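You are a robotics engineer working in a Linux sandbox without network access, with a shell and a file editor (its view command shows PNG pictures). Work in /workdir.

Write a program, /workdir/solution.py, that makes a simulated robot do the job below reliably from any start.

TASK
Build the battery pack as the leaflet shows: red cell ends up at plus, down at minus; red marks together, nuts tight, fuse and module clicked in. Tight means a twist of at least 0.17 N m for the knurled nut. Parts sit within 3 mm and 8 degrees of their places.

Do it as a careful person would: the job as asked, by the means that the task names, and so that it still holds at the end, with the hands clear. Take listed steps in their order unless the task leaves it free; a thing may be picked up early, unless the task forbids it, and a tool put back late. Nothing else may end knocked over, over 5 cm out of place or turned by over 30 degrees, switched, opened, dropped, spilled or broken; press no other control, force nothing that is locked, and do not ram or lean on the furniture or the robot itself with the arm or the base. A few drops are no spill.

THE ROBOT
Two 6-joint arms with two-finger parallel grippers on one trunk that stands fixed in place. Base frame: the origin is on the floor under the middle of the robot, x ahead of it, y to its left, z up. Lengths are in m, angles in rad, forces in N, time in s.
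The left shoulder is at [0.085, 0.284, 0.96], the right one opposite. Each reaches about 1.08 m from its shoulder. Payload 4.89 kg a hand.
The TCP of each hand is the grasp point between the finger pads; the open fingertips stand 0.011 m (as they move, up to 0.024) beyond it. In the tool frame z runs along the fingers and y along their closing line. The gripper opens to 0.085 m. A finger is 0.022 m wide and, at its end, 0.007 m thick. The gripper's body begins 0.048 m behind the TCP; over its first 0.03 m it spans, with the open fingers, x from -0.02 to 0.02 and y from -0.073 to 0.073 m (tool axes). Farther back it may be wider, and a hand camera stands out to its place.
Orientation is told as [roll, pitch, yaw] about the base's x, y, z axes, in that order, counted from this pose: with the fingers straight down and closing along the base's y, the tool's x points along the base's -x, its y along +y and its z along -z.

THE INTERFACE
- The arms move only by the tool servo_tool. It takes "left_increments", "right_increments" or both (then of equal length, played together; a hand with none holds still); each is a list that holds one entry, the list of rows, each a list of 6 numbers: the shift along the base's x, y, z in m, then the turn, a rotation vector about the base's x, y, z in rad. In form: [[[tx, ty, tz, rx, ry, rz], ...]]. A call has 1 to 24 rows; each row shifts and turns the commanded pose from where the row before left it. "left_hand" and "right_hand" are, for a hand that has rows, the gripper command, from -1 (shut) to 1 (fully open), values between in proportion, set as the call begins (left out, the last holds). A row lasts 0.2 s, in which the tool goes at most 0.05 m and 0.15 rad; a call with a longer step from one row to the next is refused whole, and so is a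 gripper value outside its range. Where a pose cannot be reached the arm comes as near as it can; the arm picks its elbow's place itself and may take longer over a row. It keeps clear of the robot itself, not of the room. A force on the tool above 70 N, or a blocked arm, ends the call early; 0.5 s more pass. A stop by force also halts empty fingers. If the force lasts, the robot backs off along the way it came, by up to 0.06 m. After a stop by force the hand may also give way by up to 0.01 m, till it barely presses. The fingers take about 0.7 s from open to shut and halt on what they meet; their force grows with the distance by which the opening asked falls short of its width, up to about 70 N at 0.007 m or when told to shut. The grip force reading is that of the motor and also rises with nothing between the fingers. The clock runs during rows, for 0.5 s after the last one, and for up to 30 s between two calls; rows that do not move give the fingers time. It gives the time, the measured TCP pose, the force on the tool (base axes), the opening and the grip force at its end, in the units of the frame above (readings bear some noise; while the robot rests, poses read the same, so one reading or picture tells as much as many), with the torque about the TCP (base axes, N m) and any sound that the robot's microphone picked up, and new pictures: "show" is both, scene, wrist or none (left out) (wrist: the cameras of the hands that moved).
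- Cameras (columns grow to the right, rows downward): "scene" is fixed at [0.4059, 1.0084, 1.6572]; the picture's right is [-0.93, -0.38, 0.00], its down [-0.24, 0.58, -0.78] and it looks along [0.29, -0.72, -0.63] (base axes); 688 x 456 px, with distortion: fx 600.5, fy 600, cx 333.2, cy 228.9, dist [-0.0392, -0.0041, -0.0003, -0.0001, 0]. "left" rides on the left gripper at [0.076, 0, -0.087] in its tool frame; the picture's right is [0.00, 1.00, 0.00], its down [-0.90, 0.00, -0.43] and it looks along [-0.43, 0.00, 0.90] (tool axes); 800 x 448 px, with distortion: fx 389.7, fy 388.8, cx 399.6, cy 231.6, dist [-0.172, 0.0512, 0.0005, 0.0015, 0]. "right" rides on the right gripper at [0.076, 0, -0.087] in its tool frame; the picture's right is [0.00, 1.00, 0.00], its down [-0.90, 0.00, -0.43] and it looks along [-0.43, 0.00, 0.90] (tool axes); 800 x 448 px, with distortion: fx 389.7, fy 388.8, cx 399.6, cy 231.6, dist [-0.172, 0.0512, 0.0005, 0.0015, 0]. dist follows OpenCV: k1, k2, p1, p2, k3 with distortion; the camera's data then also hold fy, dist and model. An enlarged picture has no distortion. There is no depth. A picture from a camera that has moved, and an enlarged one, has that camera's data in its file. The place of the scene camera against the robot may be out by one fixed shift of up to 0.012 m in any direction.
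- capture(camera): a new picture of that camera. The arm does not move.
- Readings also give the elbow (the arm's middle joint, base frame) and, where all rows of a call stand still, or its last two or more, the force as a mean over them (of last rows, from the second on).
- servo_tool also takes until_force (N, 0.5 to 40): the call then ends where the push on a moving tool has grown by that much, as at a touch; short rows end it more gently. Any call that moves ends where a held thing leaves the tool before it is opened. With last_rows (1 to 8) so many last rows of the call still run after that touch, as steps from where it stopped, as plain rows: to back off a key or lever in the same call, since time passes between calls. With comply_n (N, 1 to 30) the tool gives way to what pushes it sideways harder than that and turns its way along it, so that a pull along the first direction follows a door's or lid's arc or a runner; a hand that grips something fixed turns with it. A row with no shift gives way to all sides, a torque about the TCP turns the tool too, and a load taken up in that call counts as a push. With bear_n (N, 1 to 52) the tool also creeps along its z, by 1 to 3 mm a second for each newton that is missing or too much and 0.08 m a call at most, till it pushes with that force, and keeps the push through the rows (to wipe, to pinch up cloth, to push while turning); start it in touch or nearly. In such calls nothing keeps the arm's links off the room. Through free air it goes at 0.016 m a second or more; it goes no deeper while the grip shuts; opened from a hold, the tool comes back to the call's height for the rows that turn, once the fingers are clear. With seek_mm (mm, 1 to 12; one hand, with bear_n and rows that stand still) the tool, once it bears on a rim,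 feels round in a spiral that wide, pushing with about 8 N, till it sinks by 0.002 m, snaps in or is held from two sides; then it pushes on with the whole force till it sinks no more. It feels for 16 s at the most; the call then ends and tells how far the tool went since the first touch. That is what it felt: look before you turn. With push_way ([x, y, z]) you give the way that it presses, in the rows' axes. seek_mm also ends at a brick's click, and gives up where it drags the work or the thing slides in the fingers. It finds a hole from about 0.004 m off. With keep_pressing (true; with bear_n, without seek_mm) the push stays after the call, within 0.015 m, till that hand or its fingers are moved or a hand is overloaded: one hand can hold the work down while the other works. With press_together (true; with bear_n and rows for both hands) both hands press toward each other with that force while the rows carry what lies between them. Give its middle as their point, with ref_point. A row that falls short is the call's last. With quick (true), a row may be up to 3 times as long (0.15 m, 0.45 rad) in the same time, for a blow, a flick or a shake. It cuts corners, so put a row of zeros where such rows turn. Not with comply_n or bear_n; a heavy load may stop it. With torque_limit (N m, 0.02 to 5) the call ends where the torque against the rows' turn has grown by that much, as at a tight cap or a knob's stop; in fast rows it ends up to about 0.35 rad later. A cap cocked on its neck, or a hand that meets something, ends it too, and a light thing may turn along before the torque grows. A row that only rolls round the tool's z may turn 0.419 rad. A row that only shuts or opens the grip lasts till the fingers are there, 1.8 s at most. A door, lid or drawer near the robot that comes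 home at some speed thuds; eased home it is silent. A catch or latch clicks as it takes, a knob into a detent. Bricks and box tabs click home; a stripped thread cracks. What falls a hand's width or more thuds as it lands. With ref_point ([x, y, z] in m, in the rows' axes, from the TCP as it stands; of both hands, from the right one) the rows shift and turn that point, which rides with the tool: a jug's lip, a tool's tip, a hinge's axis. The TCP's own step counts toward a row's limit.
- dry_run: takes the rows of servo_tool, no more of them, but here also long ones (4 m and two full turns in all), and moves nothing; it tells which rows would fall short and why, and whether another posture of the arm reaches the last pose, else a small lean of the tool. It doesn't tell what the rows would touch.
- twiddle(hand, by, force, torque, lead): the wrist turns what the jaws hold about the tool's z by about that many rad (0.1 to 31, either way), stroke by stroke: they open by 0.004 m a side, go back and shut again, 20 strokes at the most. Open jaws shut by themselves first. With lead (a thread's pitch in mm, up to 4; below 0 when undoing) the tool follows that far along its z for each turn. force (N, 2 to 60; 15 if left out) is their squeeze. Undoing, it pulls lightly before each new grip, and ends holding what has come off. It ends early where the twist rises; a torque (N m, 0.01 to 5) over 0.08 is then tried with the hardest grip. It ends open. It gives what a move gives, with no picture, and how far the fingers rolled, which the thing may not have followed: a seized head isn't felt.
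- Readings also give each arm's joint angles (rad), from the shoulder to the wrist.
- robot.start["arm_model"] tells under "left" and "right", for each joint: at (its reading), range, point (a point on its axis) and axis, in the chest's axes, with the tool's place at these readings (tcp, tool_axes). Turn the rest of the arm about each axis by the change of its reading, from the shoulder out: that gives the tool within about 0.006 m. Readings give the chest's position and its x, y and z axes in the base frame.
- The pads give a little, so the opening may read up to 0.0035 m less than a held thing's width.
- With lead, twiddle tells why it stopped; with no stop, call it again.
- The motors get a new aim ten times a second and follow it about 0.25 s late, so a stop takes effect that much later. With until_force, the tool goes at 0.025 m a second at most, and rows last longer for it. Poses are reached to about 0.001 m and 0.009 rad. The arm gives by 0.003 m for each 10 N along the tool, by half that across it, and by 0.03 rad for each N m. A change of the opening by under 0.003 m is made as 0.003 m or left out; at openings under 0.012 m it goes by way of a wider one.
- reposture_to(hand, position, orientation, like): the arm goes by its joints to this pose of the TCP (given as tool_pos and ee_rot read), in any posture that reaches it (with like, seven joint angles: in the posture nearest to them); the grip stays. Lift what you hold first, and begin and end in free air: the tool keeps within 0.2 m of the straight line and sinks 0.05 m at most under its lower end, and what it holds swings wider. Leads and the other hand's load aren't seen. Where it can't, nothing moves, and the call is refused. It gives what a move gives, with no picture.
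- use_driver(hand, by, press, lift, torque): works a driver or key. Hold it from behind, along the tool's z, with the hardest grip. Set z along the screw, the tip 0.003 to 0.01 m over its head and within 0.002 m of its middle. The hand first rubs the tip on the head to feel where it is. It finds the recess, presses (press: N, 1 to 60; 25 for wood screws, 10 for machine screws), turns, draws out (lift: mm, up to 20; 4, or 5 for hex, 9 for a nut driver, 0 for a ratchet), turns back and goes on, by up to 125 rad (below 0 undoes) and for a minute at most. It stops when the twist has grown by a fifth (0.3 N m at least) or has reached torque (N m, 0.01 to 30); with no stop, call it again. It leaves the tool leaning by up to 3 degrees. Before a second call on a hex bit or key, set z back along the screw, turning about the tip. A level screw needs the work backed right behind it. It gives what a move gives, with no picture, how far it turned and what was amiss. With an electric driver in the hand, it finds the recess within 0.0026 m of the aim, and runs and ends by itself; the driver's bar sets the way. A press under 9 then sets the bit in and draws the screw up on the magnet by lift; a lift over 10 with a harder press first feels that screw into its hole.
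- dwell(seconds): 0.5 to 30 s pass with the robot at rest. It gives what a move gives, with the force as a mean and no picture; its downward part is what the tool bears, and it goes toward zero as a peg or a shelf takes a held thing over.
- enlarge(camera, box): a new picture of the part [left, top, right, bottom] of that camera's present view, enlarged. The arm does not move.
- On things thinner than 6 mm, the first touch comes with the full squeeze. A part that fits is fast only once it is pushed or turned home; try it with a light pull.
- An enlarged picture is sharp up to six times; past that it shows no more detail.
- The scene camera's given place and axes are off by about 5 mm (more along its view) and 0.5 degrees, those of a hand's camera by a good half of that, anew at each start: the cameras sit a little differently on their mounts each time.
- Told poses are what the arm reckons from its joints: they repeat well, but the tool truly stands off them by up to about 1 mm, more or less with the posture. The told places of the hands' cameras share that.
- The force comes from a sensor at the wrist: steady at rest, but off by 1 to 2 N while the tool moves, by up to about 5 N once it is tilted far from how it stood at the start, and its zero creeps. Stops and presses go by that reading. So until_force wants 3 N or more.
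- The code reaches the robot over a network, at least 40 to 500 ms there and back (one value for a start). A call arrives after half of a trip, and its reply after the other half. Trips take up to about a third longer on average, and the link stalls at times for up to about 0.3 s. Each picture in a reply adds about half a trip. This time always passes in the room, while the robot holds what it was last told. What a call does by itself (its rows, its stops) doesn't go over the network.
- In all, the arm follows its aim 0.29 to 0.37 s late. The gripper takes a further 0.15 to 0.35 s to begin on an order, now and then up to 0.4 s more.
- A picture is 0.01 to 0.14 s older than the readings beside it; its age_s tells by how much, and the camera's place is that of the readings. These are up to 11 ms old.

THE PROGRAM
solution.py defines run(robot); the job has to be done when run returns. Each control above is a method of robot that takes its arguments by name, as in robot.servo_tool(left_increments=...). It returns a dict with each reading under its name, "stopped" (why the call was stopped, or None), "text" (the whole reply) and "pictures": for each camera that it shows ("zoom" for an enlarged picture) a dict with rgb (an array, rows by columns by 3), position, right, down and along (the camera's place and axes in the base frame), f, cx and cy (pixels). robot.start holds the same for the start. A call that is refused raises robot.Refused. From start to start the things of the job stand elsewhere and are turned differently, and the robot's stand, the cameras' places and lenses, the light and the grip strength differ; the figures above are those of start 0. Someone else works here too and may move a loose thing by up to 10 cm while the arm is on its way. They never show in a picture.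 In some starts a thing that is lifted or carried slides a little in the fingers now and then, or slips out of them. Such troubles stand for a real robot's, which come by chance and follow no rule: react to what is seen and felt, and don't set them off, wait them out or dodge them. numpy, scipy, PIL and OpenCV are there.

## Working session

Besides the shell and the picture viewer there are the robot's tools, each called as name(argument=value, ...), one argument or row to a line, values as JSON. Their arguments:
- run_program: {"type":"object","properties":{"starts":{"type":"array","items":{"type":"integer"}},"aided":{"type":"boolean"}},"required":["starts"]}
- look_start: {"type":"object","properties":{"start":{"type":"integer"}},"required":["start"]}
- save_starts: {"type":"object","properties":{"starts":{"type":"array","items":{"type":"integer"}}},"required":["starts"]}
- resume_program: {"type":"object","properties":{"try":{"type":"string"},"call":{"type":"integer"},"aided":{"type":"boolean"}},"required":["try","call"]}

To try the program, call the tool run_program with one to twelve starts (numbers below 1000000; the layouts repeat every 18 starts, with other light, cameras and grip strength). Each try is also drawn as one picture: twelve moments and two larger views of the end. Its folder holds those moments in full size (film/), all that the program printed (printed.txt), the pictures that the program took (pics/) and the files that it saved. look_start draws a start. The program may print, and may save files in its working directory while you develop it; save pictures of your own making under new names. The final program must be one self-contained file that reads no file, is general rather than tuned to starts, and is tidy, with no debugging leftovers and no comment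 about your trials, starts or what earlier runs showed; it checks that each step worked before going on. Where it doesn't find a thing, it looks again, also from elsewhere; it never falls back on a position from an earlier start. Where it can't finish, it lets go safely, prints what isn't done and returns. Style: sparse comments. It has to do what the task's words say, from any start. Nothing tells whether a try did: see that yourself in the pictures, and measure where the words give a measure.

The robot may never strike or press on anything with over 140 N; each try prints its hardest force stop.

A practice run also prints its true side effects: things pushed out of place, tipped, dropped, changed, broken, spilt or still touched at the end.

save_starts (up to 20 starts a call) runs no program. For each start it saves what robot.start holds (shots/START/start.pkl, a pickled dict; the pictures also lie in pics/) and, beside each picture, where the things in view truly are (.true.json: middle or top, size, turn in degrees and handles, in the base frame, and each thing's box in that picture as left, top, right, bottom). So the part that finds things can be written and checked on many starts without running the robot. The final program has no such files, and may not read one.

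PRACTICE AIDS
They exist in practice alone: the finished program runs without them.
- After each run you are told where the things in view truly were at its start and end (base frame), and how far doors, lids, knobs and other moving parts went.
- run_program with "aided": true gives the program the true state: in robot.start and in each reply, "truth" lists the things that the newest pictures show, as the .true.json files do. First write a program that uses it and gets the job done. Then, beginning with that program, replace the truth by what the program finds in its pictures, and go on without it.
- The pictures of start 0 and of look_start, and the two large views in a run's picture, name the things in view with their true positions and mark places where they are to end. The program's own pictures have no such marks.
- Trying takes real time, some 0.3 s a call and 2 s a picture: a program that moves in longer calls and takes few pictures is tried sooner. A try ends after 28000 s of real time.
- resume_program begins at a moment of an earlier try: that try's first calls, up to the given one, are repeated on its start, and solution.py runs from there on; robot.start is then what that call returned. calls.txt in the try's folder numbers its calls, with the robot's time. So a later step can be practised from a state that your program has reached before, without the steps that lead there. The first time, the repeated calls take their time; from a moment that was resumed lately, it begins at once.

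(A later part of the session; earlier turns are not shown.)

```bash
cd /workdir; cat src/30_vision.py src/35_find.py
```

```text
# ---------------------------------------------------------------- pictures and model fitting

CONTRAST = {name: np.array(weights, np.float32) for name, weights in {
    'light': (.33, .33, .33), 'dark': (-.33, -.33, -.33), 'red': (.8, -.6, -.2), 'green': (-.7, 1, -.3),
    'blue': (-.9, 0, .9), 'yellow': (.4, .4, -.8), 'orange': (.8, -.2, -.6), 'purple': (.3, -.9, .6)}.items()}


class View:
    def __init__(self, picture, correction=np.eye(4), blockers=()):
        self.rgb = np.ascontiguousarray(picture['rgb'])
        self.told = frame(picture['position'], picture['right'], picture['along'])
        self.pose = self.told @ correction
        self.focal = np.array([picture['f'], picture.get('fy', picture['f'])])
        self.middle = np.array([picture['cx'], picture['cy']])
        self.dist = np.array(picture.get('dist', np.zeros(5)), float)
        self.size = np.array(self.rgb.shape[1::-1])
        self.blockers = list(blockers)
        self.smooth = cv2.GaussianBlur(self.rgb.astype(np.float32), (0, 0), 0.8)
        self.maps = {}

    @property
    def eye(self):
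        return self.pose[:3, 3]

    def project(self, points, pose=None):
        local = apply(inverse(self.pose if pose is None else pose), points)
        depth = np.maximum(local[..., 2], 1e-3)
        x, y = local[..., 0] / depth, local[..., 1] / depth
        k1, k2, p1, p2, k3 = self.dist
        r2 = np.minimum(x * x + y * y, 4.0)
        gain = 1 + r2 * (k1 + r2 * (k2 + r2 * k3))
        return self.middle + self.focal * np.stack([x * gain + 2 * p1 * x * y + p2 * (r2 + 2 * x * x),
                                                    y * gain + 2 * p2 * x * y + p1 * (r2 + 2 * y * y)], -1)

    def ray(self, pixel):
        wanted = (np.asarray(pixel, float) - self.middle) / self.focal
        xy = wanted
        for _ in range(12):
            r2 = xy @ xy
            xy = wanted / (1 + r2 * (self.dist[0] + r2 * self.dist[1]))
        return unit(self.pose[:3, :3] @ np.r_[xy, 1])

    def on_level(self, pixel, z):
        ray = self.ray(pixel)
        return self.eye + ray * (z - self.eye[2]) / min(ray[2], -1e-3)

    def inside(self, pixels, border=2):
        return ((pixels >= border) & (pixels <= self.size - 1 - border)).all(-1)

    def pixel_size(self, point):
        return max((point - self.eye) @ self.pose[:3, 2], 1e-3) / self.focal[0]

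    def shows(self, points, others=()):
        seen = self.inside(self.project(points))
        for pieces, pose in [*self.blockers, *others]:
            back = inverse(pose)
            seen &= ~hidden(pieces, apply(back, self.eye), apply(back, points))
        return seen


def sample(image, pixels):
    flat = pixels.reshape(-1, 2).astype(np.float32)
    count = len(flat)
    flat = np.resize(flat, (-(-count // 512), 512, 2))
    values = cv2.remap(image, flat, None, cv2.INTER_LINEAR, borderMode=cv2.BORDER_REPLICATE)
    return values.reshape(-1, *image.shape[2:])[:count].reshape(*pixels.shape[:-1], *image.shape[2:])


def hidden(pieces, eye, points):
    out = np.zeros(len(points), bool)
    rays = points - eye
    rays /= np.linalg.norm(rays, axis=1, keepdims=True)
    for piece in pieces:
        if piece.planes is not None:
            to = piece.centre - eye
            near = ~out & (to @ to - (rays @ to) ** 2 < piece.radius ** 2)
            if near.any():
                out[near] = piece.hides(eye, points[near])
    return out


def outline(pieces, pose, view, others=()):
    """Visible contour points of a model in its own frame, with image normals and the piece of each."""
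    eye = apply(inverse(pose), view.eye)
    scale = view.pixel_size(pose[:3, 3])
    found = []
    for index, piece in enumerate(pieces):
        if piece.colour is None or piece.facing is not None and unit(eye - piece.centre) @ piece.facing < 0.2:
            continue
        pixels = view.project(apply(pose, piece.points))
        ring = cv2.convexHull(pixels.astype(np.float32), returnPoints=False)[:, 0]
        after = np.roll(ring, -1)
        edges = pixels[after] - pixels[ring]
        lengths = np.linalg.norm(edges, axis=1) + 1e-9
        ends = np.cumsum(lengths)
        count = int(np.clip(ends[-1] * scale / (2 * MM), 12, 70))
        at = (np.arange(count) + 0.5) * ends[-1] / count
        k = np.searchsorted(ends, at)
        share = (1 - (ends[k] - at) / lengths[k])[:, None]
        points = piece.points[ring[k]] * (1 - share) + piece.points[after[k]] * share
        normals = np.c_[edges[k, 1], -edges[k, 0]] / lengths[k, None]
        normals *= np.sign(((pixels[ring[k]] - pixels.mean(0)) * normals).sum(1, keepdims=True))
        found.append(np.c_[points, normals, np.full(count, index)])
    if not found:
        return np.zeros((0, 3)), np.zeros((0, 2)), np.zeros(0, int)
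    found = np.vstack(found)
    found = found[view.shows(apply(pose, found[:, :3]), [(pieces, pose), *others])]
    return found[:, :3], found[:, 3:5], found[:, 5].astype(int)


def match(pieces, pose, view, reach, others=()):
    """Looks across the model's contours for the picture's edges, up to reach (m) away."""
    points, normals, index = outline(pieces, pose, view, others)
    if not len(points):
        return points, normals, np.zeros((0, 2)), np.zeros(0), index
    pixels = view.project(apply(pose, points))
    span = max(reach / view.pixel_size(pose[:3, 3]), 2.0)
    step = max(0.5, span / 14)
    steps = np.arange(-int(span / step) - 2, int(span / step) + 3) * step
    along = normals[:, ::-1] * [1, -1]
    lines = pixels[:, None] + normals[:, None] * steps[:, None]
    profile = sum(sample(view.smooth, lines + side * along[:, None]) for side in (-1.5, 0, 1.5)) / 3
    fall = (profile[:, :-2] - profile[:, 2:]) / (2 * step) ** 0.5
    strength = np.linalg.norm(fall, axis=2) / 1.7
    for i in np.unique(index):
        if pieces[i].colour in CONTRAST:
            mine = index == i
            strength[mine] = np.sqrt(np.maximum(fall[mine] @ CONTRAST[pieces[i].colour], 0) * strength[mine])
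    inner = strength[:, 1:-1]
    peak = (inner >= strength[:, :-2]) & (inner >= strength[:, 2:])
    best = (peak * np.sqrt(inner) * np.exp(-0.7 * (steps[2:-2] / span) ** 2)).argmax(1) + 1
    rows = np.arange(len(best))
    before, top, after = (strength[rows, best + k] for k in (-1, 0, 1))
    offset = steps[best + 1] + step * np.clip((before - after) / np.minimum(2 * (before - 2 * top + after), -1e-6), -.5, .5)
    weight = np.clip((top - 1.5) / 4, 0, 1) * peak[rows, best - 1]
    return points, normals, pixels + normals * offset[:, None], weight, index


def misses(pose, view, found, camera=None):
    points, normals, edges = found[:3]
    return ((view.project(apply(pose, points), camera) - edges) * normals).sum(1) * view.pixel_size(pose[:3, 3])


def improved(errors, weight, state, softs, noise):
    """One robust Gauss-Newton step. The state is in units of its own doubt."""
    error, ones = errors(state), np.eye(len(state))
    slope = np.stack([(errors(state + 1e-3 * e) - error) / 1e-3 for e in ones], 1)
    change = 0 * state
    for soft in softs:
        w = weight / (1 + ((error + slope @ change) / soft) ** 2) ** 2 / (noise + soft) ** 2
        change = -np.linalg.solve(slope.T * w @ slope + ones, slope.T * w @ error + state)
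    return state + change


def fit(pieces, guess, views, spread, reach=4 * MM, axes=np.eye(3), others=()):
    """Refines a pose on the pictures' edges. spread: its doubt along and about the axes (mm, degrees).

    Gives the pose and the share of the contour that the pictures bear out."""
    basis = np.kron(np.eye(2), axes) * np.r_[np.array(spread[:3]) * MM, np.radians(spread[3:])]
    state = np.zeros(6)
    fine = max((0.3 if len(views) == 1 else 0.5) * MM, 0.8 * np.mean([view.pixel_size(guess[:3, 3]) for view in views]))
    for width in np.geomspace(max(reach, 2 * fine), 2 * fine, 5):
        pose = nudge(guess, basis @ state)
        found = [match(pieces, pose, view, width, others) for view in views]
        weight = np.concatenate([f[3] for f in found])
        if weight.sum() < 6:
            return guess, 0.0

        def errors(s):
            moved = nudge(guess, basis @ s)
            return np.concatenate([misses(moved, view, f) for view, f in zip(views, found)])

        state = improved(errors, weight, state, np.geomspace(0.6 * width, max(0.15 * width, fine / 2), 6), 4 * fine)
    return nudge(guess, basis @ state), float(np.mean(weight * (np.abs(errors(state)) < fine * 1.3)))


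# ---------------------------------------------------------------- finding things

HUES = {'red': (-2, 13, 0.42), 'orange': (24, 13, 0.5), 'yellow': (50, 11, 0.55), 'green': (135, 36, 0.26),
        'blue': (222, 16, 0.55), 'purple': (268, 26, 0.27)}


def ramp(values, middle, width):
    return np.clip((values - middle) / width + 0.5, 0, 1)


def colour_map(view, colour):
    if colour not in view.maps:
        if colour.startswith('not '):
            result = 1 - colour_map(view, colour[4:])
        elif colour == 'any colour':
            result = np.max([colour_map(view, hue) for hue in HUES], 0)
        elif colour == 'cell':
            result = cv2.morphologyEx(np.maximum(colour_map(view, 'green'), colour_map(view, 'red')), cv2.MORPH_CLOSE, np.ones((7, 7)))
        else:
            hue, saturation, value = cv2.split(cv2.cvtColor(view.smooth / 255, cv2.COLOR_RGB2HSV))
            if colour in HUES:
                middle, half, least = HUES[colour]
                result = ramp(-np.abs((hue - middle + 180) % 360 - 180), -half, 6) * ramp(saturation, least, 0.14) * ramp(value, 0.14, 0.08)
            elif colour == 'dark':
                result = ramp(-value, -0.45, 0.15) * ramp(-saturation * value, -0.13, 0.06)
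            else:
                result = ramp(value, 0.5, 0.25) * ramp(-saturation, -0.16 if colour == 'pale' else -0.25, 0.1)
        view.maps[colour] = result.astype(np.float32)
    return view.maps[colour]


def uncovered(view, things, margin=3):
    """1 where the picture shows none of these things, nor the fingers."""
    free = np.ones(view.rgb.shape[:2], np.uint8)
    for pieces, pose in [*view.blockers, *things]:
        for piece in pieces:
            points = apply(pose, piece.points)
            points = points[(points - view.eye) @ view.pose[:3, 2] > 0.01]
            if piece.planes is not None and len(points) > 2:
                cv2.fillConvexPoly(free, cv2.convexHull(np.clip(view.project(points), -4000, 4000).astype(np.int32)), 0)
    return cv2.erode(free, np.ones((2 * margin + 1,) * 2, np.uint8)).astype(np.float32)


def level_at(pack, point):
    x, y, _ = np.moveaxis(apply(inverse(pack), point) / MM, -1, 0)
    on_board = (x > BOARD[0][0]) & (x < BOARD[0][1]) & (y > BOARD[1][0]) & (y < BOARD[1][1])
    return pack[2, 3] + np.where(on_board, MAT, TABLE) * MM


class Survey:
    """Pictures of a stretch of the bench, laid over each other on a level grid."""

    def __init__(self, views, ground, step, known=()):
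        self.views, self.ground, self.step = views, ground, step
        self.across = unit(ground[1, 0] - ground[0, 0]), unit(ground[0, 1] - ground[0, 0])
        self.free = [uncovered(view, known) for view in views]
        self.layers = {}

    @classmethod
    def over(cls, views, pack, xs, ys, step, known=()):
        x, y = np.meshgrid(np.arange(*xs, step), np.arange(*ys, step), indexing='ij')
        ground = apply(pack, np.stack([x, y, 0 * x], -1))
        ground[..., 2] = level_at(pack, ground)
        return cls(views, ground, step, known)

    def sights(self, height):
        if height not in self.layers:
            points = self.ground + Z * height
            self.layers[height] = []
            for view, free in zip(self.views, self.free):
                pixels = view.project(points).astype(np.float32)
                to = points - view.eye
                weight = view.inside(pixels) * sample(free, pixels) * (to[..., 2] ** 2 / (to ** 2).sum(-1)) ** 2
                self.layers[height].append((view, pixels, weight.astype(np.float32)))
        return self.layers[height]

    def layer(self, colour, height):
        height = round(height / (4 * MM)) * 4 * MM
        if (colour, height) not in self.layers:
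            sights = self.sights(height)
            total = sum(weight for _, _, weight in sights)
            self.layers[colour, height] = sum(sample(colour_map(view, colour), at) * weight for view, at, weight in sights) / (total + 0.02)
        return self.layers[colour, height]

    def proposals(self, part, count):
        """The likeliest poses of a coloured part, the best for each spot and way of lying."""
        found = []
        for lie in part.rests:
            upright = abs(lie[2, 2]) > 0.9
            first = apply(lie, part.probes[0][1])
            spots = np.argwhere(ndimage.maximum_filter(self.layer(part.probes[0][0], first[:, 2].mean()) > 0.4,
                                                       2 * int(np.hypot(*first.T[:2]).min() / self.step) + 5))
            if not len(spots):
                continue
            yaws = [0] if part.round and upright else range(0, 360, 6 if part.radius > 0.05 else 12)
            scores = np.ones((len(yaws), len(spots)))
            for row, yaw in zip(scores, yaws):
                for colour, points in part.probes:
                    total = 0
                    for point in apply(turn(Z, yaw) @ lie, points):
                        at = np.clip(spots + np.rint([point @ way / self.step for way in self.across]).astype(int), 0, np.array(self.ground.shape[:2]) - 1)
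                        total = total + self.layer(colour, point[2])[at[:, 0], at[:, 1]]
                    row *= 0.1 + 0.9 * total / len(points)
            best = scores.max(0) ** (2 / len(part.probes))
            for _ in range(count):
                k = best.argmax()
                if best[k] < 0.3:
                    break
                found.append((best[k], shift(*self.ground[tuple(spots[k])]) @ turn(Z, yaws[scores[:, k].argmax()]) @ lie))
                best[np.linalg.norm(spots - spots[k], axis=1) * self.step < max(0.5 * part.radius, 0.016)] = 0
        return sorted(found, key=lambda entry: -entry[0])

    def oddities(self, count):
        """Spots with sharp, curved edges that no known thing accounts for, in each picture that shows them."""
        energy = []
        for view, free in zip(self.views, self.free):
            picture = np.log(view.smooth + 60)
            sharp = picture - cv2.GaussianBlur(picture, (0, 0), 3)
            du, dv = (np.clip(cv2.Sobel(sharp, -1, *order) / 8, -0.04, 0.04) * free[..., None] for order in ((1, 0), (0, 1)))
            width = 5 * MM / view.pixel_size(view.on_level(view.middle, self.ground[0, 0, 2]))
            uu, uv, vv = (cv2.GaussianBlur((a * b).mean(2), (0, 0), width) for a, b in ((du, du), (du, dv), (dv, dv)))
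            energy.append(np.maximum((uu + vv) / 2 - np.hypot((uu - vv) / 2, uv), 0) ** 0.25)
        odd = 0
        for height in (8 * MM, 20 * MM):
            sights = self.sights(height)
            total = sum(sample(e, at) * weight for e, (_, at, weight) in zip(energy, sights))
            odd = np.maximum(odd, 100 * (total / (sum(weight for _, _, weight in sights) + 0.1)) ** 2)
        odd = ndimage.gaussian_filter(odd, 3 * MM / self.step)
        peaks = np.argwhere((odd == ndimage.maximum_filter(odd, int(20 * MM / self.step))) & (odd > 0.1))
        peaks = sorted(peaks, key=lambda at: -odd[tuple(at)])[:count]
        return [(odd[tuple(at)], self.ground[tuple(at)]) for at in peaks]


def best_views(views, point, count, others=()):
    near = point + np.array([[0, 0, 0], [8, 8, 0], [8, -8, 0], [-8, 8, 0], [-8, -8, 0]]) * MM
    worth = [view.shows(near, others).mean() ** 2 * unit(view.eye - point)[2] / view.pixel_size(point) for view in views]
    return [views[k] for k in np.argsort(worth)[::-1][:count] if worth[k] > 0.3 * max(worth) > 0]


def coloured(part, pose, views, others=()):
    """The share of the part's coloured contour that has the right colour on its inner side."""
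    shares = {}
    for view in views:
        points, normals, index = outline(part.pieces, pose, view, others)
        for i in np.unique(index):
            if part.pieces[i].colour in HUES:
                pixels = view.project(apply(pose, points[index == i])) - normals[index == i] * 2 * MM / view.pixel_size(pose[:3, 3])
                shares.setdefault(part.pieces[i].colour, []).extend(sample(colour_map(view, part.pieces[i].colour), pixels))
    return np.mean([np.mean(values) for values in shares.values()]) if shares else 0.0


def nearby(things, point, reach=0.16):
    return [(pieces, pose) for pieces, pose in things if np.linalg.norm(pose[:3, 3] - point) < reach or len(pieces) > 30]


def likeness(part, pose, quality, views, others):
    return np.sqrt(quality * coloured(part, pose, views, others)) if part.probes else quality


def search(part, guess, views, rises, others):
    """The best fit near a guess that may be off by a centimetre, by some turn and by these heights: (likeness, pose)."""
    spread = 3, 3, 3 if len(views) > 1 else 1, 3, 3, 5
    offsets = np.array(grid_of(np.arange(-9, 9.1), np.arange(-9, 9.1), rises)) * MM
    yaws = [0] if part.round and abs(guess[2, 2]) > 0.99 else np.arange(-4, 5) * (0.025 if part.radius > 0.05 else 0.06)
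    scanned = [scan(part.pieces, nudge(guess, np.r_[np.zeros(5), yaw]), views, offsets, others) for yaw in yaws]
    fits = [fit(part.pieces, start, views, spread, reach * MM, others=others)
            for start, reach in ((guess, 4.5), (max(scanned, key=lambda entry: entry[0])[1], 2.5))]
    return max(((likeness(part, pose, quality, views, others), pose) for pose, quality in fits), key=lambda entry: entry[0])


def recognise(part, survey, count, known=()):
    """Up to count poses of a coloured part that the pictures bear out."""
    tried = []
    for _, guess in survey.proposals(part, count + 3):
        if any(worth > 0.6 and overlap(part, guess, part, pose) for worth, pose in tried):
            continue
        others = nearby(known, guess[:3, 3])
        views = best_views(survey.views, guess[:3, 3], 3, others)
        if views:
            tried.append(search(part, guess, views, (-10, -5, 0, 5, 10), others))
    kept = []
    for worth, pose in sorted(tried, key=lambda entry: -entry[0]):
        if worth > 0.45 and not any(overlap(part, pose, part, other) for _, other in kept):
            kept.append((worth, pose))
    return kept[:count]


def overlap(part, pose, other, other_pose, depth=1.2 * MM):
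    if distance(pose, other_pose) > part.radius + other.radius:
        return False
    points = apply(inverse(other_pose) @ pose, np.vstack([part.cloud, part.cloud * 0.5]))
    return distance(pose, other_pose) < 0.012 or any(piece.planes is not None and piece.gap(points).min() < -depth for piece in other.pieces)


def edge_field(view, point):
    """For each pixel the cosine and sine of twice its edge's direction; zero where there is no edge."""
    width = max(round(0.7 * MM / view.pixel_size(point)), 1)
    if width not in view.maps:
        picture = cv2.GaussianBlur(view.smooth, (0, 0), 0.8 * np.sqrt(width ** 2 - 0.99))
        du, dv = (cv2.Sobel(picture, -1, *order) * width / 8 for order in ((1, 0), (0, 1)))
        uu, uv, vv = ((a * b).mean(2) for a, b in ((du, du), (du, dv), (dv, dv)))
        usual = cv2.blur(uu + vv, (6 * width + 1,) * 2)
        view.maps[width] = np.dstack([uu - vv, 2 * uv]) / (0.5 * (uu + vv) + usual + 8)[..., None]
    return view.maps[width]


def scan(pieces, guess, views, offsets, others=()):
    """The offset of the guess at which its contours lie best on the pictures' edges: (score, pose)."""
    scores, count = np.zeros(len(offsets)), 20
    for view in views:
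        points, normals, _ = outline(pieces, guess, view, others)
        if len(points):
            moves = view.project(guess[:3, 3] + offsets) - view.project(guess[:3, 3])
            field = sample(edge_field(view, guess[:3, 3]), view.project(apply(guess, points)) + moves[:, None])
            scores += field[..., 0] @ (normals[:, 0] ** 2 - normals[:, 1] ** 2) + field[..., 1] @ (2 * normals[:, 0] * normals[:, 1])
            count += len(points)
    return scores.max() / count, shift(*offsets[scores.argmax()]) @ guess


def colourless(part, pose, views):
    points = apply(pose, part.cloud)
    return 1 - np.mean([sample(colour_map(view, 'any colour'), view.project(points)).mean() for view in views])


def identify(ground, views, others=()):
    """Which of the plain round parts lies at this spot, and how: (quality, part, pose)."""
    tried = [(0.0, NUT, shift(*ground))]
    for part in PLAIN if views else ():
        for lie in part.rests:
            tilt = angle(lie[:3, 2], Z)
            yaws = range(0, 1 if tilt < 1 else 180 if tilt > 89 else 360, 15 if tilt > 89 else 30)
            across = np.arange(-1, 1.01, 0.125) * max(10 * MM, 1.1 * lie[2, 3] if tilt < 89 else part.radius)
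            offsets = np.array(grid_of(across, across, np.array((-2, 1, 4) if tilt > 89 else (0, 2) if tilt < 1 else (-7, -3, 1, 5)) * MM))
            scanned = [scan(part.pieces, shift(*ground) @ turn(Z, yaw) @ lie, views, offsets, others) for yaw in yaws]
            for _, guess in sorted(scanned, key=lambda entry: -entry[0])[:2]:
                pose, quality = fit(part.pieces, guess, views, (3, 3, 3, 10, 10, 10), 2.5 * MM, others=others)
                edges = max(scan(part.pieces, pose, views, np.zeros((1, 3)), others)[0], 0)
                tried.append((np.sqrt(quality * edges) * min(1.4 * colourless(part, pose, views), 1), part, pose))
    return max(tried, key=lambda entry: entry[0])


def track(pieces, guess, views, spread, axes=np.eye(3), others=()):
    """Like fit, after a search along the first two axes, as wide as one and a half times their spread."""
    offsets = np.array(grid_of(*[np.linspace(-1.5, 1.5, 2 * int(min(4 * s, 12)) + 1) * s * MM for s in spread[:2]], [0])) @ axes.T
    return fit(pieces, scan(pieces, guess, views, offsets, others)[1], views, spread, 1.8 * MM, axes, others)


def calibrate(views, pack, opening):
    """The camera's offset from its told place, from pictures of the holder and the fingers: (offset, holder pose, quality)."""
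    prior = np.r_[np.full(3, 3 * MM), np.full(3, 0.006), np.full(3, 0.02), 0.0002, 0.0002, 0.05, np.tile([0.0005] * 3 + [0.002] * 3, len(views))]
    strips, tools = finger_strips(opening), [view.blockers[0][1] for view in views]
    bare = [copy.copy(view) for view in views]
    for view in bare:
        view.blockers = []

    def unpack(s):
        steps = (s * prior).reshape(-1, 6)
        pose = nudge(pack, steps[1])
        return nudge(np.eye(4), steps[0]), pose, [nudge(pose, step) for step in steps[2:]]

    state = np.zeros(len(prior))
    holders = [fit(HOLDER.pieces, pack, [view], (6, 6, 4, 0.5, 0.5, 3), 8 * MM)[0] for view in views]
    for reach in (1.5 * MM, 1.0 * MM, 0.8 * MM):
        found = [match(HOLDER.pieces, pose, view, reach) for pose, view in zip(holders, views)]
        for tool, view in zip(tools, bare) if state.any() else ():
            found.append(match(strips, fit(strips, tool, [view], (2, 2, 2, 0.5, 0.5, 0.5), 2.5 * MM)[0], view, 0.8 * MM))

        def errors(s):
            offset, _, poses = unpack(s)
            return np.concatenate([misses(pose, view, f, view.told @ offset) for pose, view, f in zip(poses + tools, views * 2, found)])

        state = improved(errors, np.concatenate([f[3] for f in found]), state, np.geomspace(12 * MM, 0.4 * MM, 10), 0.3 * MM)
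        offset, pose, holders = unpack(state)
        for view in views + bare:
            view.pose = view.told @ offset
    return offset, pose, float(np.mean(np.abs(errors(state)) < 0.5 * MM))


def plus_marks(pack, views):
    """The two columns of pockets whose mark has a cross bar."""
    def bar(y):
        points = apply(pack, np.array([(-5, y, 0), (5, y, 0)]) * MM)
        values = [sample(view.smooth, view.project(points)).mean(1)[view.shows(points, [(HOLDER.pieces, pack)])] for view in views]
        return np.median(np.concatenate(values))

    return sorted(COLUMNS, key=bar)[2:]
```

```bash
cd /workdir; cat src/38_reach.py src/40_arm.py
```

```text
# ---------------------------------------------------------------- reach and clearance

UPPER_ARM, FOREARM, WRIST_SIDE, WRIST_DROP, HAND_LENGTH = 0.425, 0.392, 0.134, 0.1, 0.242
JOINT_RANGE = np.array([[-2.967, -1.658, 0.035, -1.152, -2.967, -3.054], [2.967, 1.955, 2.862, 4.765, 2.967, 3.054]])
LINK_RADIUS, ROLL_END = 0.058, 2.8
BALL = np.array([unit(np.array(way, float)) for way in itertools.product((-1, 0, 1), repeat=3) if any(way)])


def pointing(position, yaw=0, lean=0):
    return shift(*position) @ turn(Z, yaw) @ turn(Y, 180 - lean)


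def raised(pose, height):
    return shift(z=height) @ pose


def dot(a, b):
    return (a * b).sum(-1)


class Linkage:
    """The kinematics of one arm, elbow up. Takes stacks of poses and of joint angles."""

    def __init__(self, name):
        self.name = name
        self.side = 1 if name == 'left' else -1
        self.bias = np.zeros(3)

    @property
    def base(self):
        return np.array([0.06, 0.42 * self.side, 0.96]) + self.bias

    @staticmethod
    def plane(swing):
        cos, sin = np.cos(swing), np.sin(swing)
        return np.stack([cos, sin, 0 * cos], -1), np.stack([-sin, cos, 0 * cos], -1)

    def solve(self, poses):
        """The joint angles, and a cost that grows toward the arm's limits and is infinite beyond them."""
        way = poses[..., :3, 2]
        wrist = poses[..., :3, 3] - HAND_LENGTH * way - self.base
        swing = np.arctan2(wrist[..., 1], wrist[..., 0])
        swing = swing + self.side * np.arcsin(WRIST_SIDE / np.maximum(np.hypot(wrist[..., 0], wrist[..., 1]), WRIST_SIDE))
        ahead, aside = self.plane(swing)
        bend = np.arcsin(np.clip(self.side * dot(way, aside), -1, 1))
        pitch = np.arctan2(-dot(way, ahead), -way[..., 2])
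        link = np.cos(pitch)[..., None] * ahead - np.sin(pitch)[..., None] * Z
        end = wrist - WRIST_DROP * link
        span = np.linalg.norm(np.stack([dot(end, ahead), end[..., 2]]), axis=0)
        elbow = np.arccos(np.clip((span ** 2 - UPPER_ARM ** 2 - FOREARM ** 2) / (2 * UPPER_ARM * FOREARM), -1, 1))
        shoulder = np.arctan2(dot(end, ahead), end[..., 2]) - np.arctan2(FOREARM * np.sin(elbow), UPPER_ARM + FOREARM * np.cos(elbow))
        roll = np.arctan2(self.side * dot(np.cross(link, poses[..., :3, 0]), way), -dot(link, poses[..., :3, 0]))
        joints = np.stack([-self.side * swing, shoulder, elbow, shoulder + elbow - pitch, bend + np.pi / 2, roll], -1)
        slack = UPPER_ARM + FOREARM - span
        room = np.minimum(joints - JOINT_RANGE[0], JOINT_RANGE[1] - joints)[..., [0, 1, 3, 4, 5]].min(-1)
        good = (slack > 0.003) & (room > 0.06) & (np.abs(bend) < 1.3)
        return joints, np.where(good, 0.008 / np.maximum(slack, 1e-3) + 0.04 / np.maximum(room, 1e-3) + 0.02 * roll ** 2, np.inf)

    def chain(self, joints):
        """The tool's pose, and the middles of balls that cover the forearm and the wrist."""
        swing, shoulder, elbow, wrist, bend, roll = np.moveaxis(joints[..., None], -2, 0)
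        ahead, aside = self.plane(-self.side * swing[..., 0])
        pitch = shoulder + elbow - wrist
        start = self.base + UPPER_ARM * (np.sin(shoulder) * ahead + np.cos(shoulder) * Z)
        end = start + FOREARM * (np.sin(shoulder + elbow) * ahead + np.cos(shoulder + elbow) * Z)
        link = np.cos(pitch) * ahead - np.sin(pitch) * Z
        way = -np.sin(bend) * (np.sin(pitch) * ahead + np.cos(pitch) * Z) - self.side * np.cos(bend) * aside
        corner = end - self.side * WRIST_SIDE * aside
        hub = corner + WRIST_DROP * link
        x = -np.cos(roll) * link + self.side * np.sin(roll) * np.cross(way, link)
        poses = np.tile(np.eye(4), (*joints.shape[:-1], 1, 1))
        poses[..., :3, :] = np.stack([x, np.cross(way, x), way, hub + HAND_LENGTH * way], -1)
        balls = [end + share * (start - end) for share in (0, 0.25, 0.5)] + [(end + corner) / 2, corner, hub, hub + 0.05 * way]
        return poses, np.stack(balls, -2)

    def within_reach(self, pose):
        for _ in range(60):
            if self.solve(pose)[1] < 1:
                break
            pose = shift(*0.006 * unit((self.base - pose[:3, 3]) * [1, 1, 0])) @ pose
        return pose


def skin(balls):
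    return (balls[..., None, :] + LINK_RADIUS * BALL).reshape(-1, 3)


ROOM = [box((BENCH[0][0], 400), (-800, 800), (-60, TABLE)), box(*BOARD, (TABLE, MAT)), box((BENCH[0][1], 400), (-800, 800), (TABLE, 300)),
        box((BENCH[0][0], 400), (BENCH[1][1] + 80, 800), (TABLE, 300)), box((BENCH[0][0], 400), (-800, BENCH[1][0] - 80), (TABLE, 300))]
UNSEEN = [box(*BENCH, (TABLE, 60))]
TIGHT, ROOMY, WIDE = 1, 3, 14


class Terrain:
    """The heights of everything on the bench, on a millimetre grid, widened by a margin."""

    def __init__(self, pack, things):
        self.corner = pack[:2, 3] - (0.35, 0.75)
        heights = np.full((700, 1500), pack[2, 3] - 0.1, np.float32)
        solids = [apply(pose, piece.points) for pieces, pose in [(ROOM, pack), *things] for piece in pieces if piece.planes is not None]
        for points in sorted(solids, key=lambda points: points[:, 2].max()):
            spots = np.rint((points[:, :2] - self.corner)[:, ::-1] / MM * 16).astype(np.int32)
            cv2.fillConvexPoly(heights, cv2.convexHull(spots), float(points[:, 2].max()), shift=4)
        self.maps = {margin: cv2.dilate(heights, cv2.getStructuringElement(cv2.MORPH_ELLIPSE, (2 * margin + 1,) * 2))
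                     for margin in (TIGHT, ROOMY, WIDE)}

    def rise(self, points, margin):
        """How far the points must go up to be clear; below zero, how far they may come down."""
        spots = np.clip(((points[:, :2] - self.corner) / MM + 0.5).astype(int), 0, (699, 1499))
        return float((self.maps[margin][spots[:, 0], spots[:, 1]] - points[:, 2]).max())


# ---------------------------------------------------------------- the arms

class Trouble(Exception):
    pass


class Link:
    """The robot and its newest readings."""

    def __init__(self, robot):
        self.robot, self.reading = robot, dict(robot.start)

    def call(self, control, **arguments):
        try:
            reply = getattr(self.robot, control)(**arguments)
        except self.robot.Refused as refusal:
            raise Trouble(f'{control} was refused: {refusal}')
        self.reading.update(reply)
        return reply


class Arm(Linkage):
    def __init__(self, link, name):
        super().__init__(name)
        self.link = link
        self.correction = np.eye(4)
        self.lens = View(link.reading['pictures'][name])
        self.mount = inverse(self.pose) @ self.lens.told
        self.aim = self.pose
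        self.held = self.hold = self.grasp = None

    def read(self, key):
        return np.array(self.link.reading[f'{self.name}_{key}'])

    @property
    def pose(self):
        pose = shift(*self.read('tool_pos') + self.bias)
        pose[:3, :3] = Rotation.from_euler('xyz', self.read('ee_rot')).as_matrix()
        return pose @ turn(Y, 180)

    @property
    def joints(self):
        return np.delete(self.read('joint angles'), 2)

    @property
    def opening(self):
        return float(self.read('gripper_width')) / MM

    def play(self, poses, opening=None, **options):
        """Steers the commanded pose through these poses. Gives the reason if that was stopped."""
        if opening is not None:
            options[f'{self.name}_hand'] = float(np.clip(opening / 42.5 - 1, -1, 1))
        for first in range(0, len(poses), 24):
            stretch = [self.aim, *poses[first:first + 24]]
            rows = [between(a, b).round(6).tolist() for a, b in zip(stretch, stretch[1:])]
            stopped = self.link.call('servo_tool', **{f'{self.name}_increments': [rows]}, **options)['stopped']
            # Readings scatter round the commanded pose, so they only nudge its estimate.
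            miss = between(stretch[-1], self.pose)
            self.aim = self.pose if stopped or np.linalg.norm(miss[:3]) > 1.5 * MM else nudge(stretch[-1], 0.3 * miss)
            if stopped:
                return stopped

    def follow(self, poses, opening=None):
        stopped = self.play([*poses, poses[-1]], opening)
        if stopped:
            raise Trouble(f'the {self.name} arm was stopped: {stopped}')
        if distance(self.pose, poses[-1]) > 0.01:
            raise Trouble(f'the {self.name} arm fell short')

    def stretch(self, target, step):
        way = between(self.aim, target)
        count = int(max(np.linalg.norm(way[:3]) / step, np.linalg.norm(way[3:]) / (3 * step))) + 1
        return [nudge(self.aim, way * k / count) for k in range(1, count + 1)]

    def line(self, target, step=0.03):
        self.follow(self.stretch(target, step))

    def settle(self, target):
        """The arm ignores very small steps, so it takes up the last bit with a hop."""
        for _ in range(2):
            miss = between(self.pose, target)
            if np.linalg.norm(miss[:2]) < 0.3 * MM and np.linalg.norm(miss[3:]) < 0.006:
                break
            self.aim = self.pose
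            self.follow([raised(target, 3 * MM), target])

    def feel(self, target, force=4.0, opening=None, step=0.005):
        """Goes straight toward the target. True if it touched something on the way."""
        return bool(self.play(self.stretch(target, step), opening, until_force=force))

    def set_opening(self, width):
        self.play([self.aim], width)

    def bear(self, force, rows, **options):
        reply = self.link.call('servo_tool', **{f'{self.name}_increments': [[[0.0] * 6] * rows]}, bear_n=force, push_way=[0, 0, -1], **options)
        note('  bear', force, between(self.aim, self.pose) / MM, self.read('force'), reply.get('heard'), str(reply['stopped'])[30:90])
        self.aim = self.pose
        return reply.get('heard')

    def push(self, force, rows=2, **options):
        """Bears down with this force and eases off again. Gives the pose under load and what was heard."""
        heard, loaded = self.bear(force, rows, **options), self.pose
        for _ in range(3):
            if self.read('force')[2] < 8:
                break
            self.bear(4, rows, comply_n=2)
        return loaded, heard

    def roll_left(self, pose, way):
        """How many degrees the wrist can still roll from this pose, about the tool's z (way 1) or against it (way -1)."""
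        return np.degrees(ROLL_END + way * self.side * self.solve(pose)[0][5])

    def roll(self, way, opening=None, **options):
        """Sets the fingers, then rolls the wrist as far as it goes."""
        degrees = way * self.roll_left(self.aim, way)
        return self.play([self.aim @ turn(Z, a) for a in np.linspace(0, degrees, int(abs(degrees) / 23) + 2)], opening, **options)

    def sweep(self, start, end):
        """Joint angles from start to end, close enough for one row each."""
        count = 1
        while True:
            joints = np.linspace(start, end, count + 1)
            poses = self.chain(joints)[0]
            steps = np.array([between(a, b) for a, b in zip(poses, poses[1:])])
            excess = max(np.linalg.norm(steps[:, :3], axis=1).max() / 0.046, np.linalg.norm(steps[:, 3:], axis=1).max() / 0.138)
            if excess <= 1:
                return joints[1:]
            count = max(count + 1, int(count * excess))

    def cloud(self):
        opening = max(round(self.opening), 0)
        if self.held is None:
            return hand_cloud(OPEN, min(opening, OPEN))[::3]
        return np.vstack([hand_cloud(opening, opening)[::3], apply(self.grasp, self.held.part.cloud)])

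    def route(self, target, terrain, other, berth=0.015):
        """Poses that lead to the target over everything on the bench and clear of the other arm, if there are any."""
        goal, strain = self.solve(target)
        if not np.isfinite(strain):
            raise Trouble(f'a pose is out of the {self.name} arm\'s reach')
        own = self.cloud()
        theirs = cKDTree(np.vstack([apply(other.pose, other.cloud()), skin(other.chain(other.joints)[1])]))

        def room(joints):
            pose, balls = self.chain(joints)
            points = np.vstack([apply(pose, own), skin(balls)])
            return min(-terrain.rise(points, WIDE), theirs.query(points[::4], distance_upper_bound=berth + 0.02)[0].min() - berth)

        needed = min(0.008, room(self.joints) - 0.002)
        for height, back in ((0, 0), (0.03, 0), (0.06, 0), (0.1, 0), (0.15, 0), (0.06, 0.12), (0.15, 0.2)):
            aside = shift(-back, self.side * back, height)
            stops = [self.solve(self.within_reach(aside @ pose))[0] for pose in (self.pose, target) if height]
            stops = [self.joints, *stops, goal]
            path = np.vstack([self.sweep(a, b) for a, b in zip(stops, stops[1:])])
            halves = (path + np.vstack([stops[0], path[:-1]])) / 2
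            if all(room(joints) >= needed for joints in np.vstack([path, halves])):
                return self.chain(path)[0]

    def travel(self, poses):
        if poses is None:
            raise Trouble(f'there is no free way for the {self.name} arm')
        self.follow(poses, OPEN if self.held is None else None)

    def view(self, picture):
        picture = dict(picture, position=np.array(picture['position']) + self.bias)
        return View(picture, self.correction, [(finger_pieces(self.opening * MM), self.pose)])

    def look(self):
        return self.view(self.link.call('capture', camera=self.name)['pictures'][self.name])

    def look_at(self, points):
        """An enlarged picture that takes in these points."""
        pixels = np.clip(self.lens.project(points, self.pose @ self.mount @ self.correction), 0, self.lens.size)
        low, high = pixels.min(0), pixels.max(0)
        half = self.lens.size / 2 * np.clip(((high - low + 30) / self.lens.size).max(), 1 / 6, 1)
        middle = np.clip((low + high) / 2, half, self.lens.size - half)
        area = np.r_[middle - half, middle + half].astype(int).tolist()
        return self.view(self.link.call('enlarge', camera=self.name, box=area)['pictures']['zoom'])
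```

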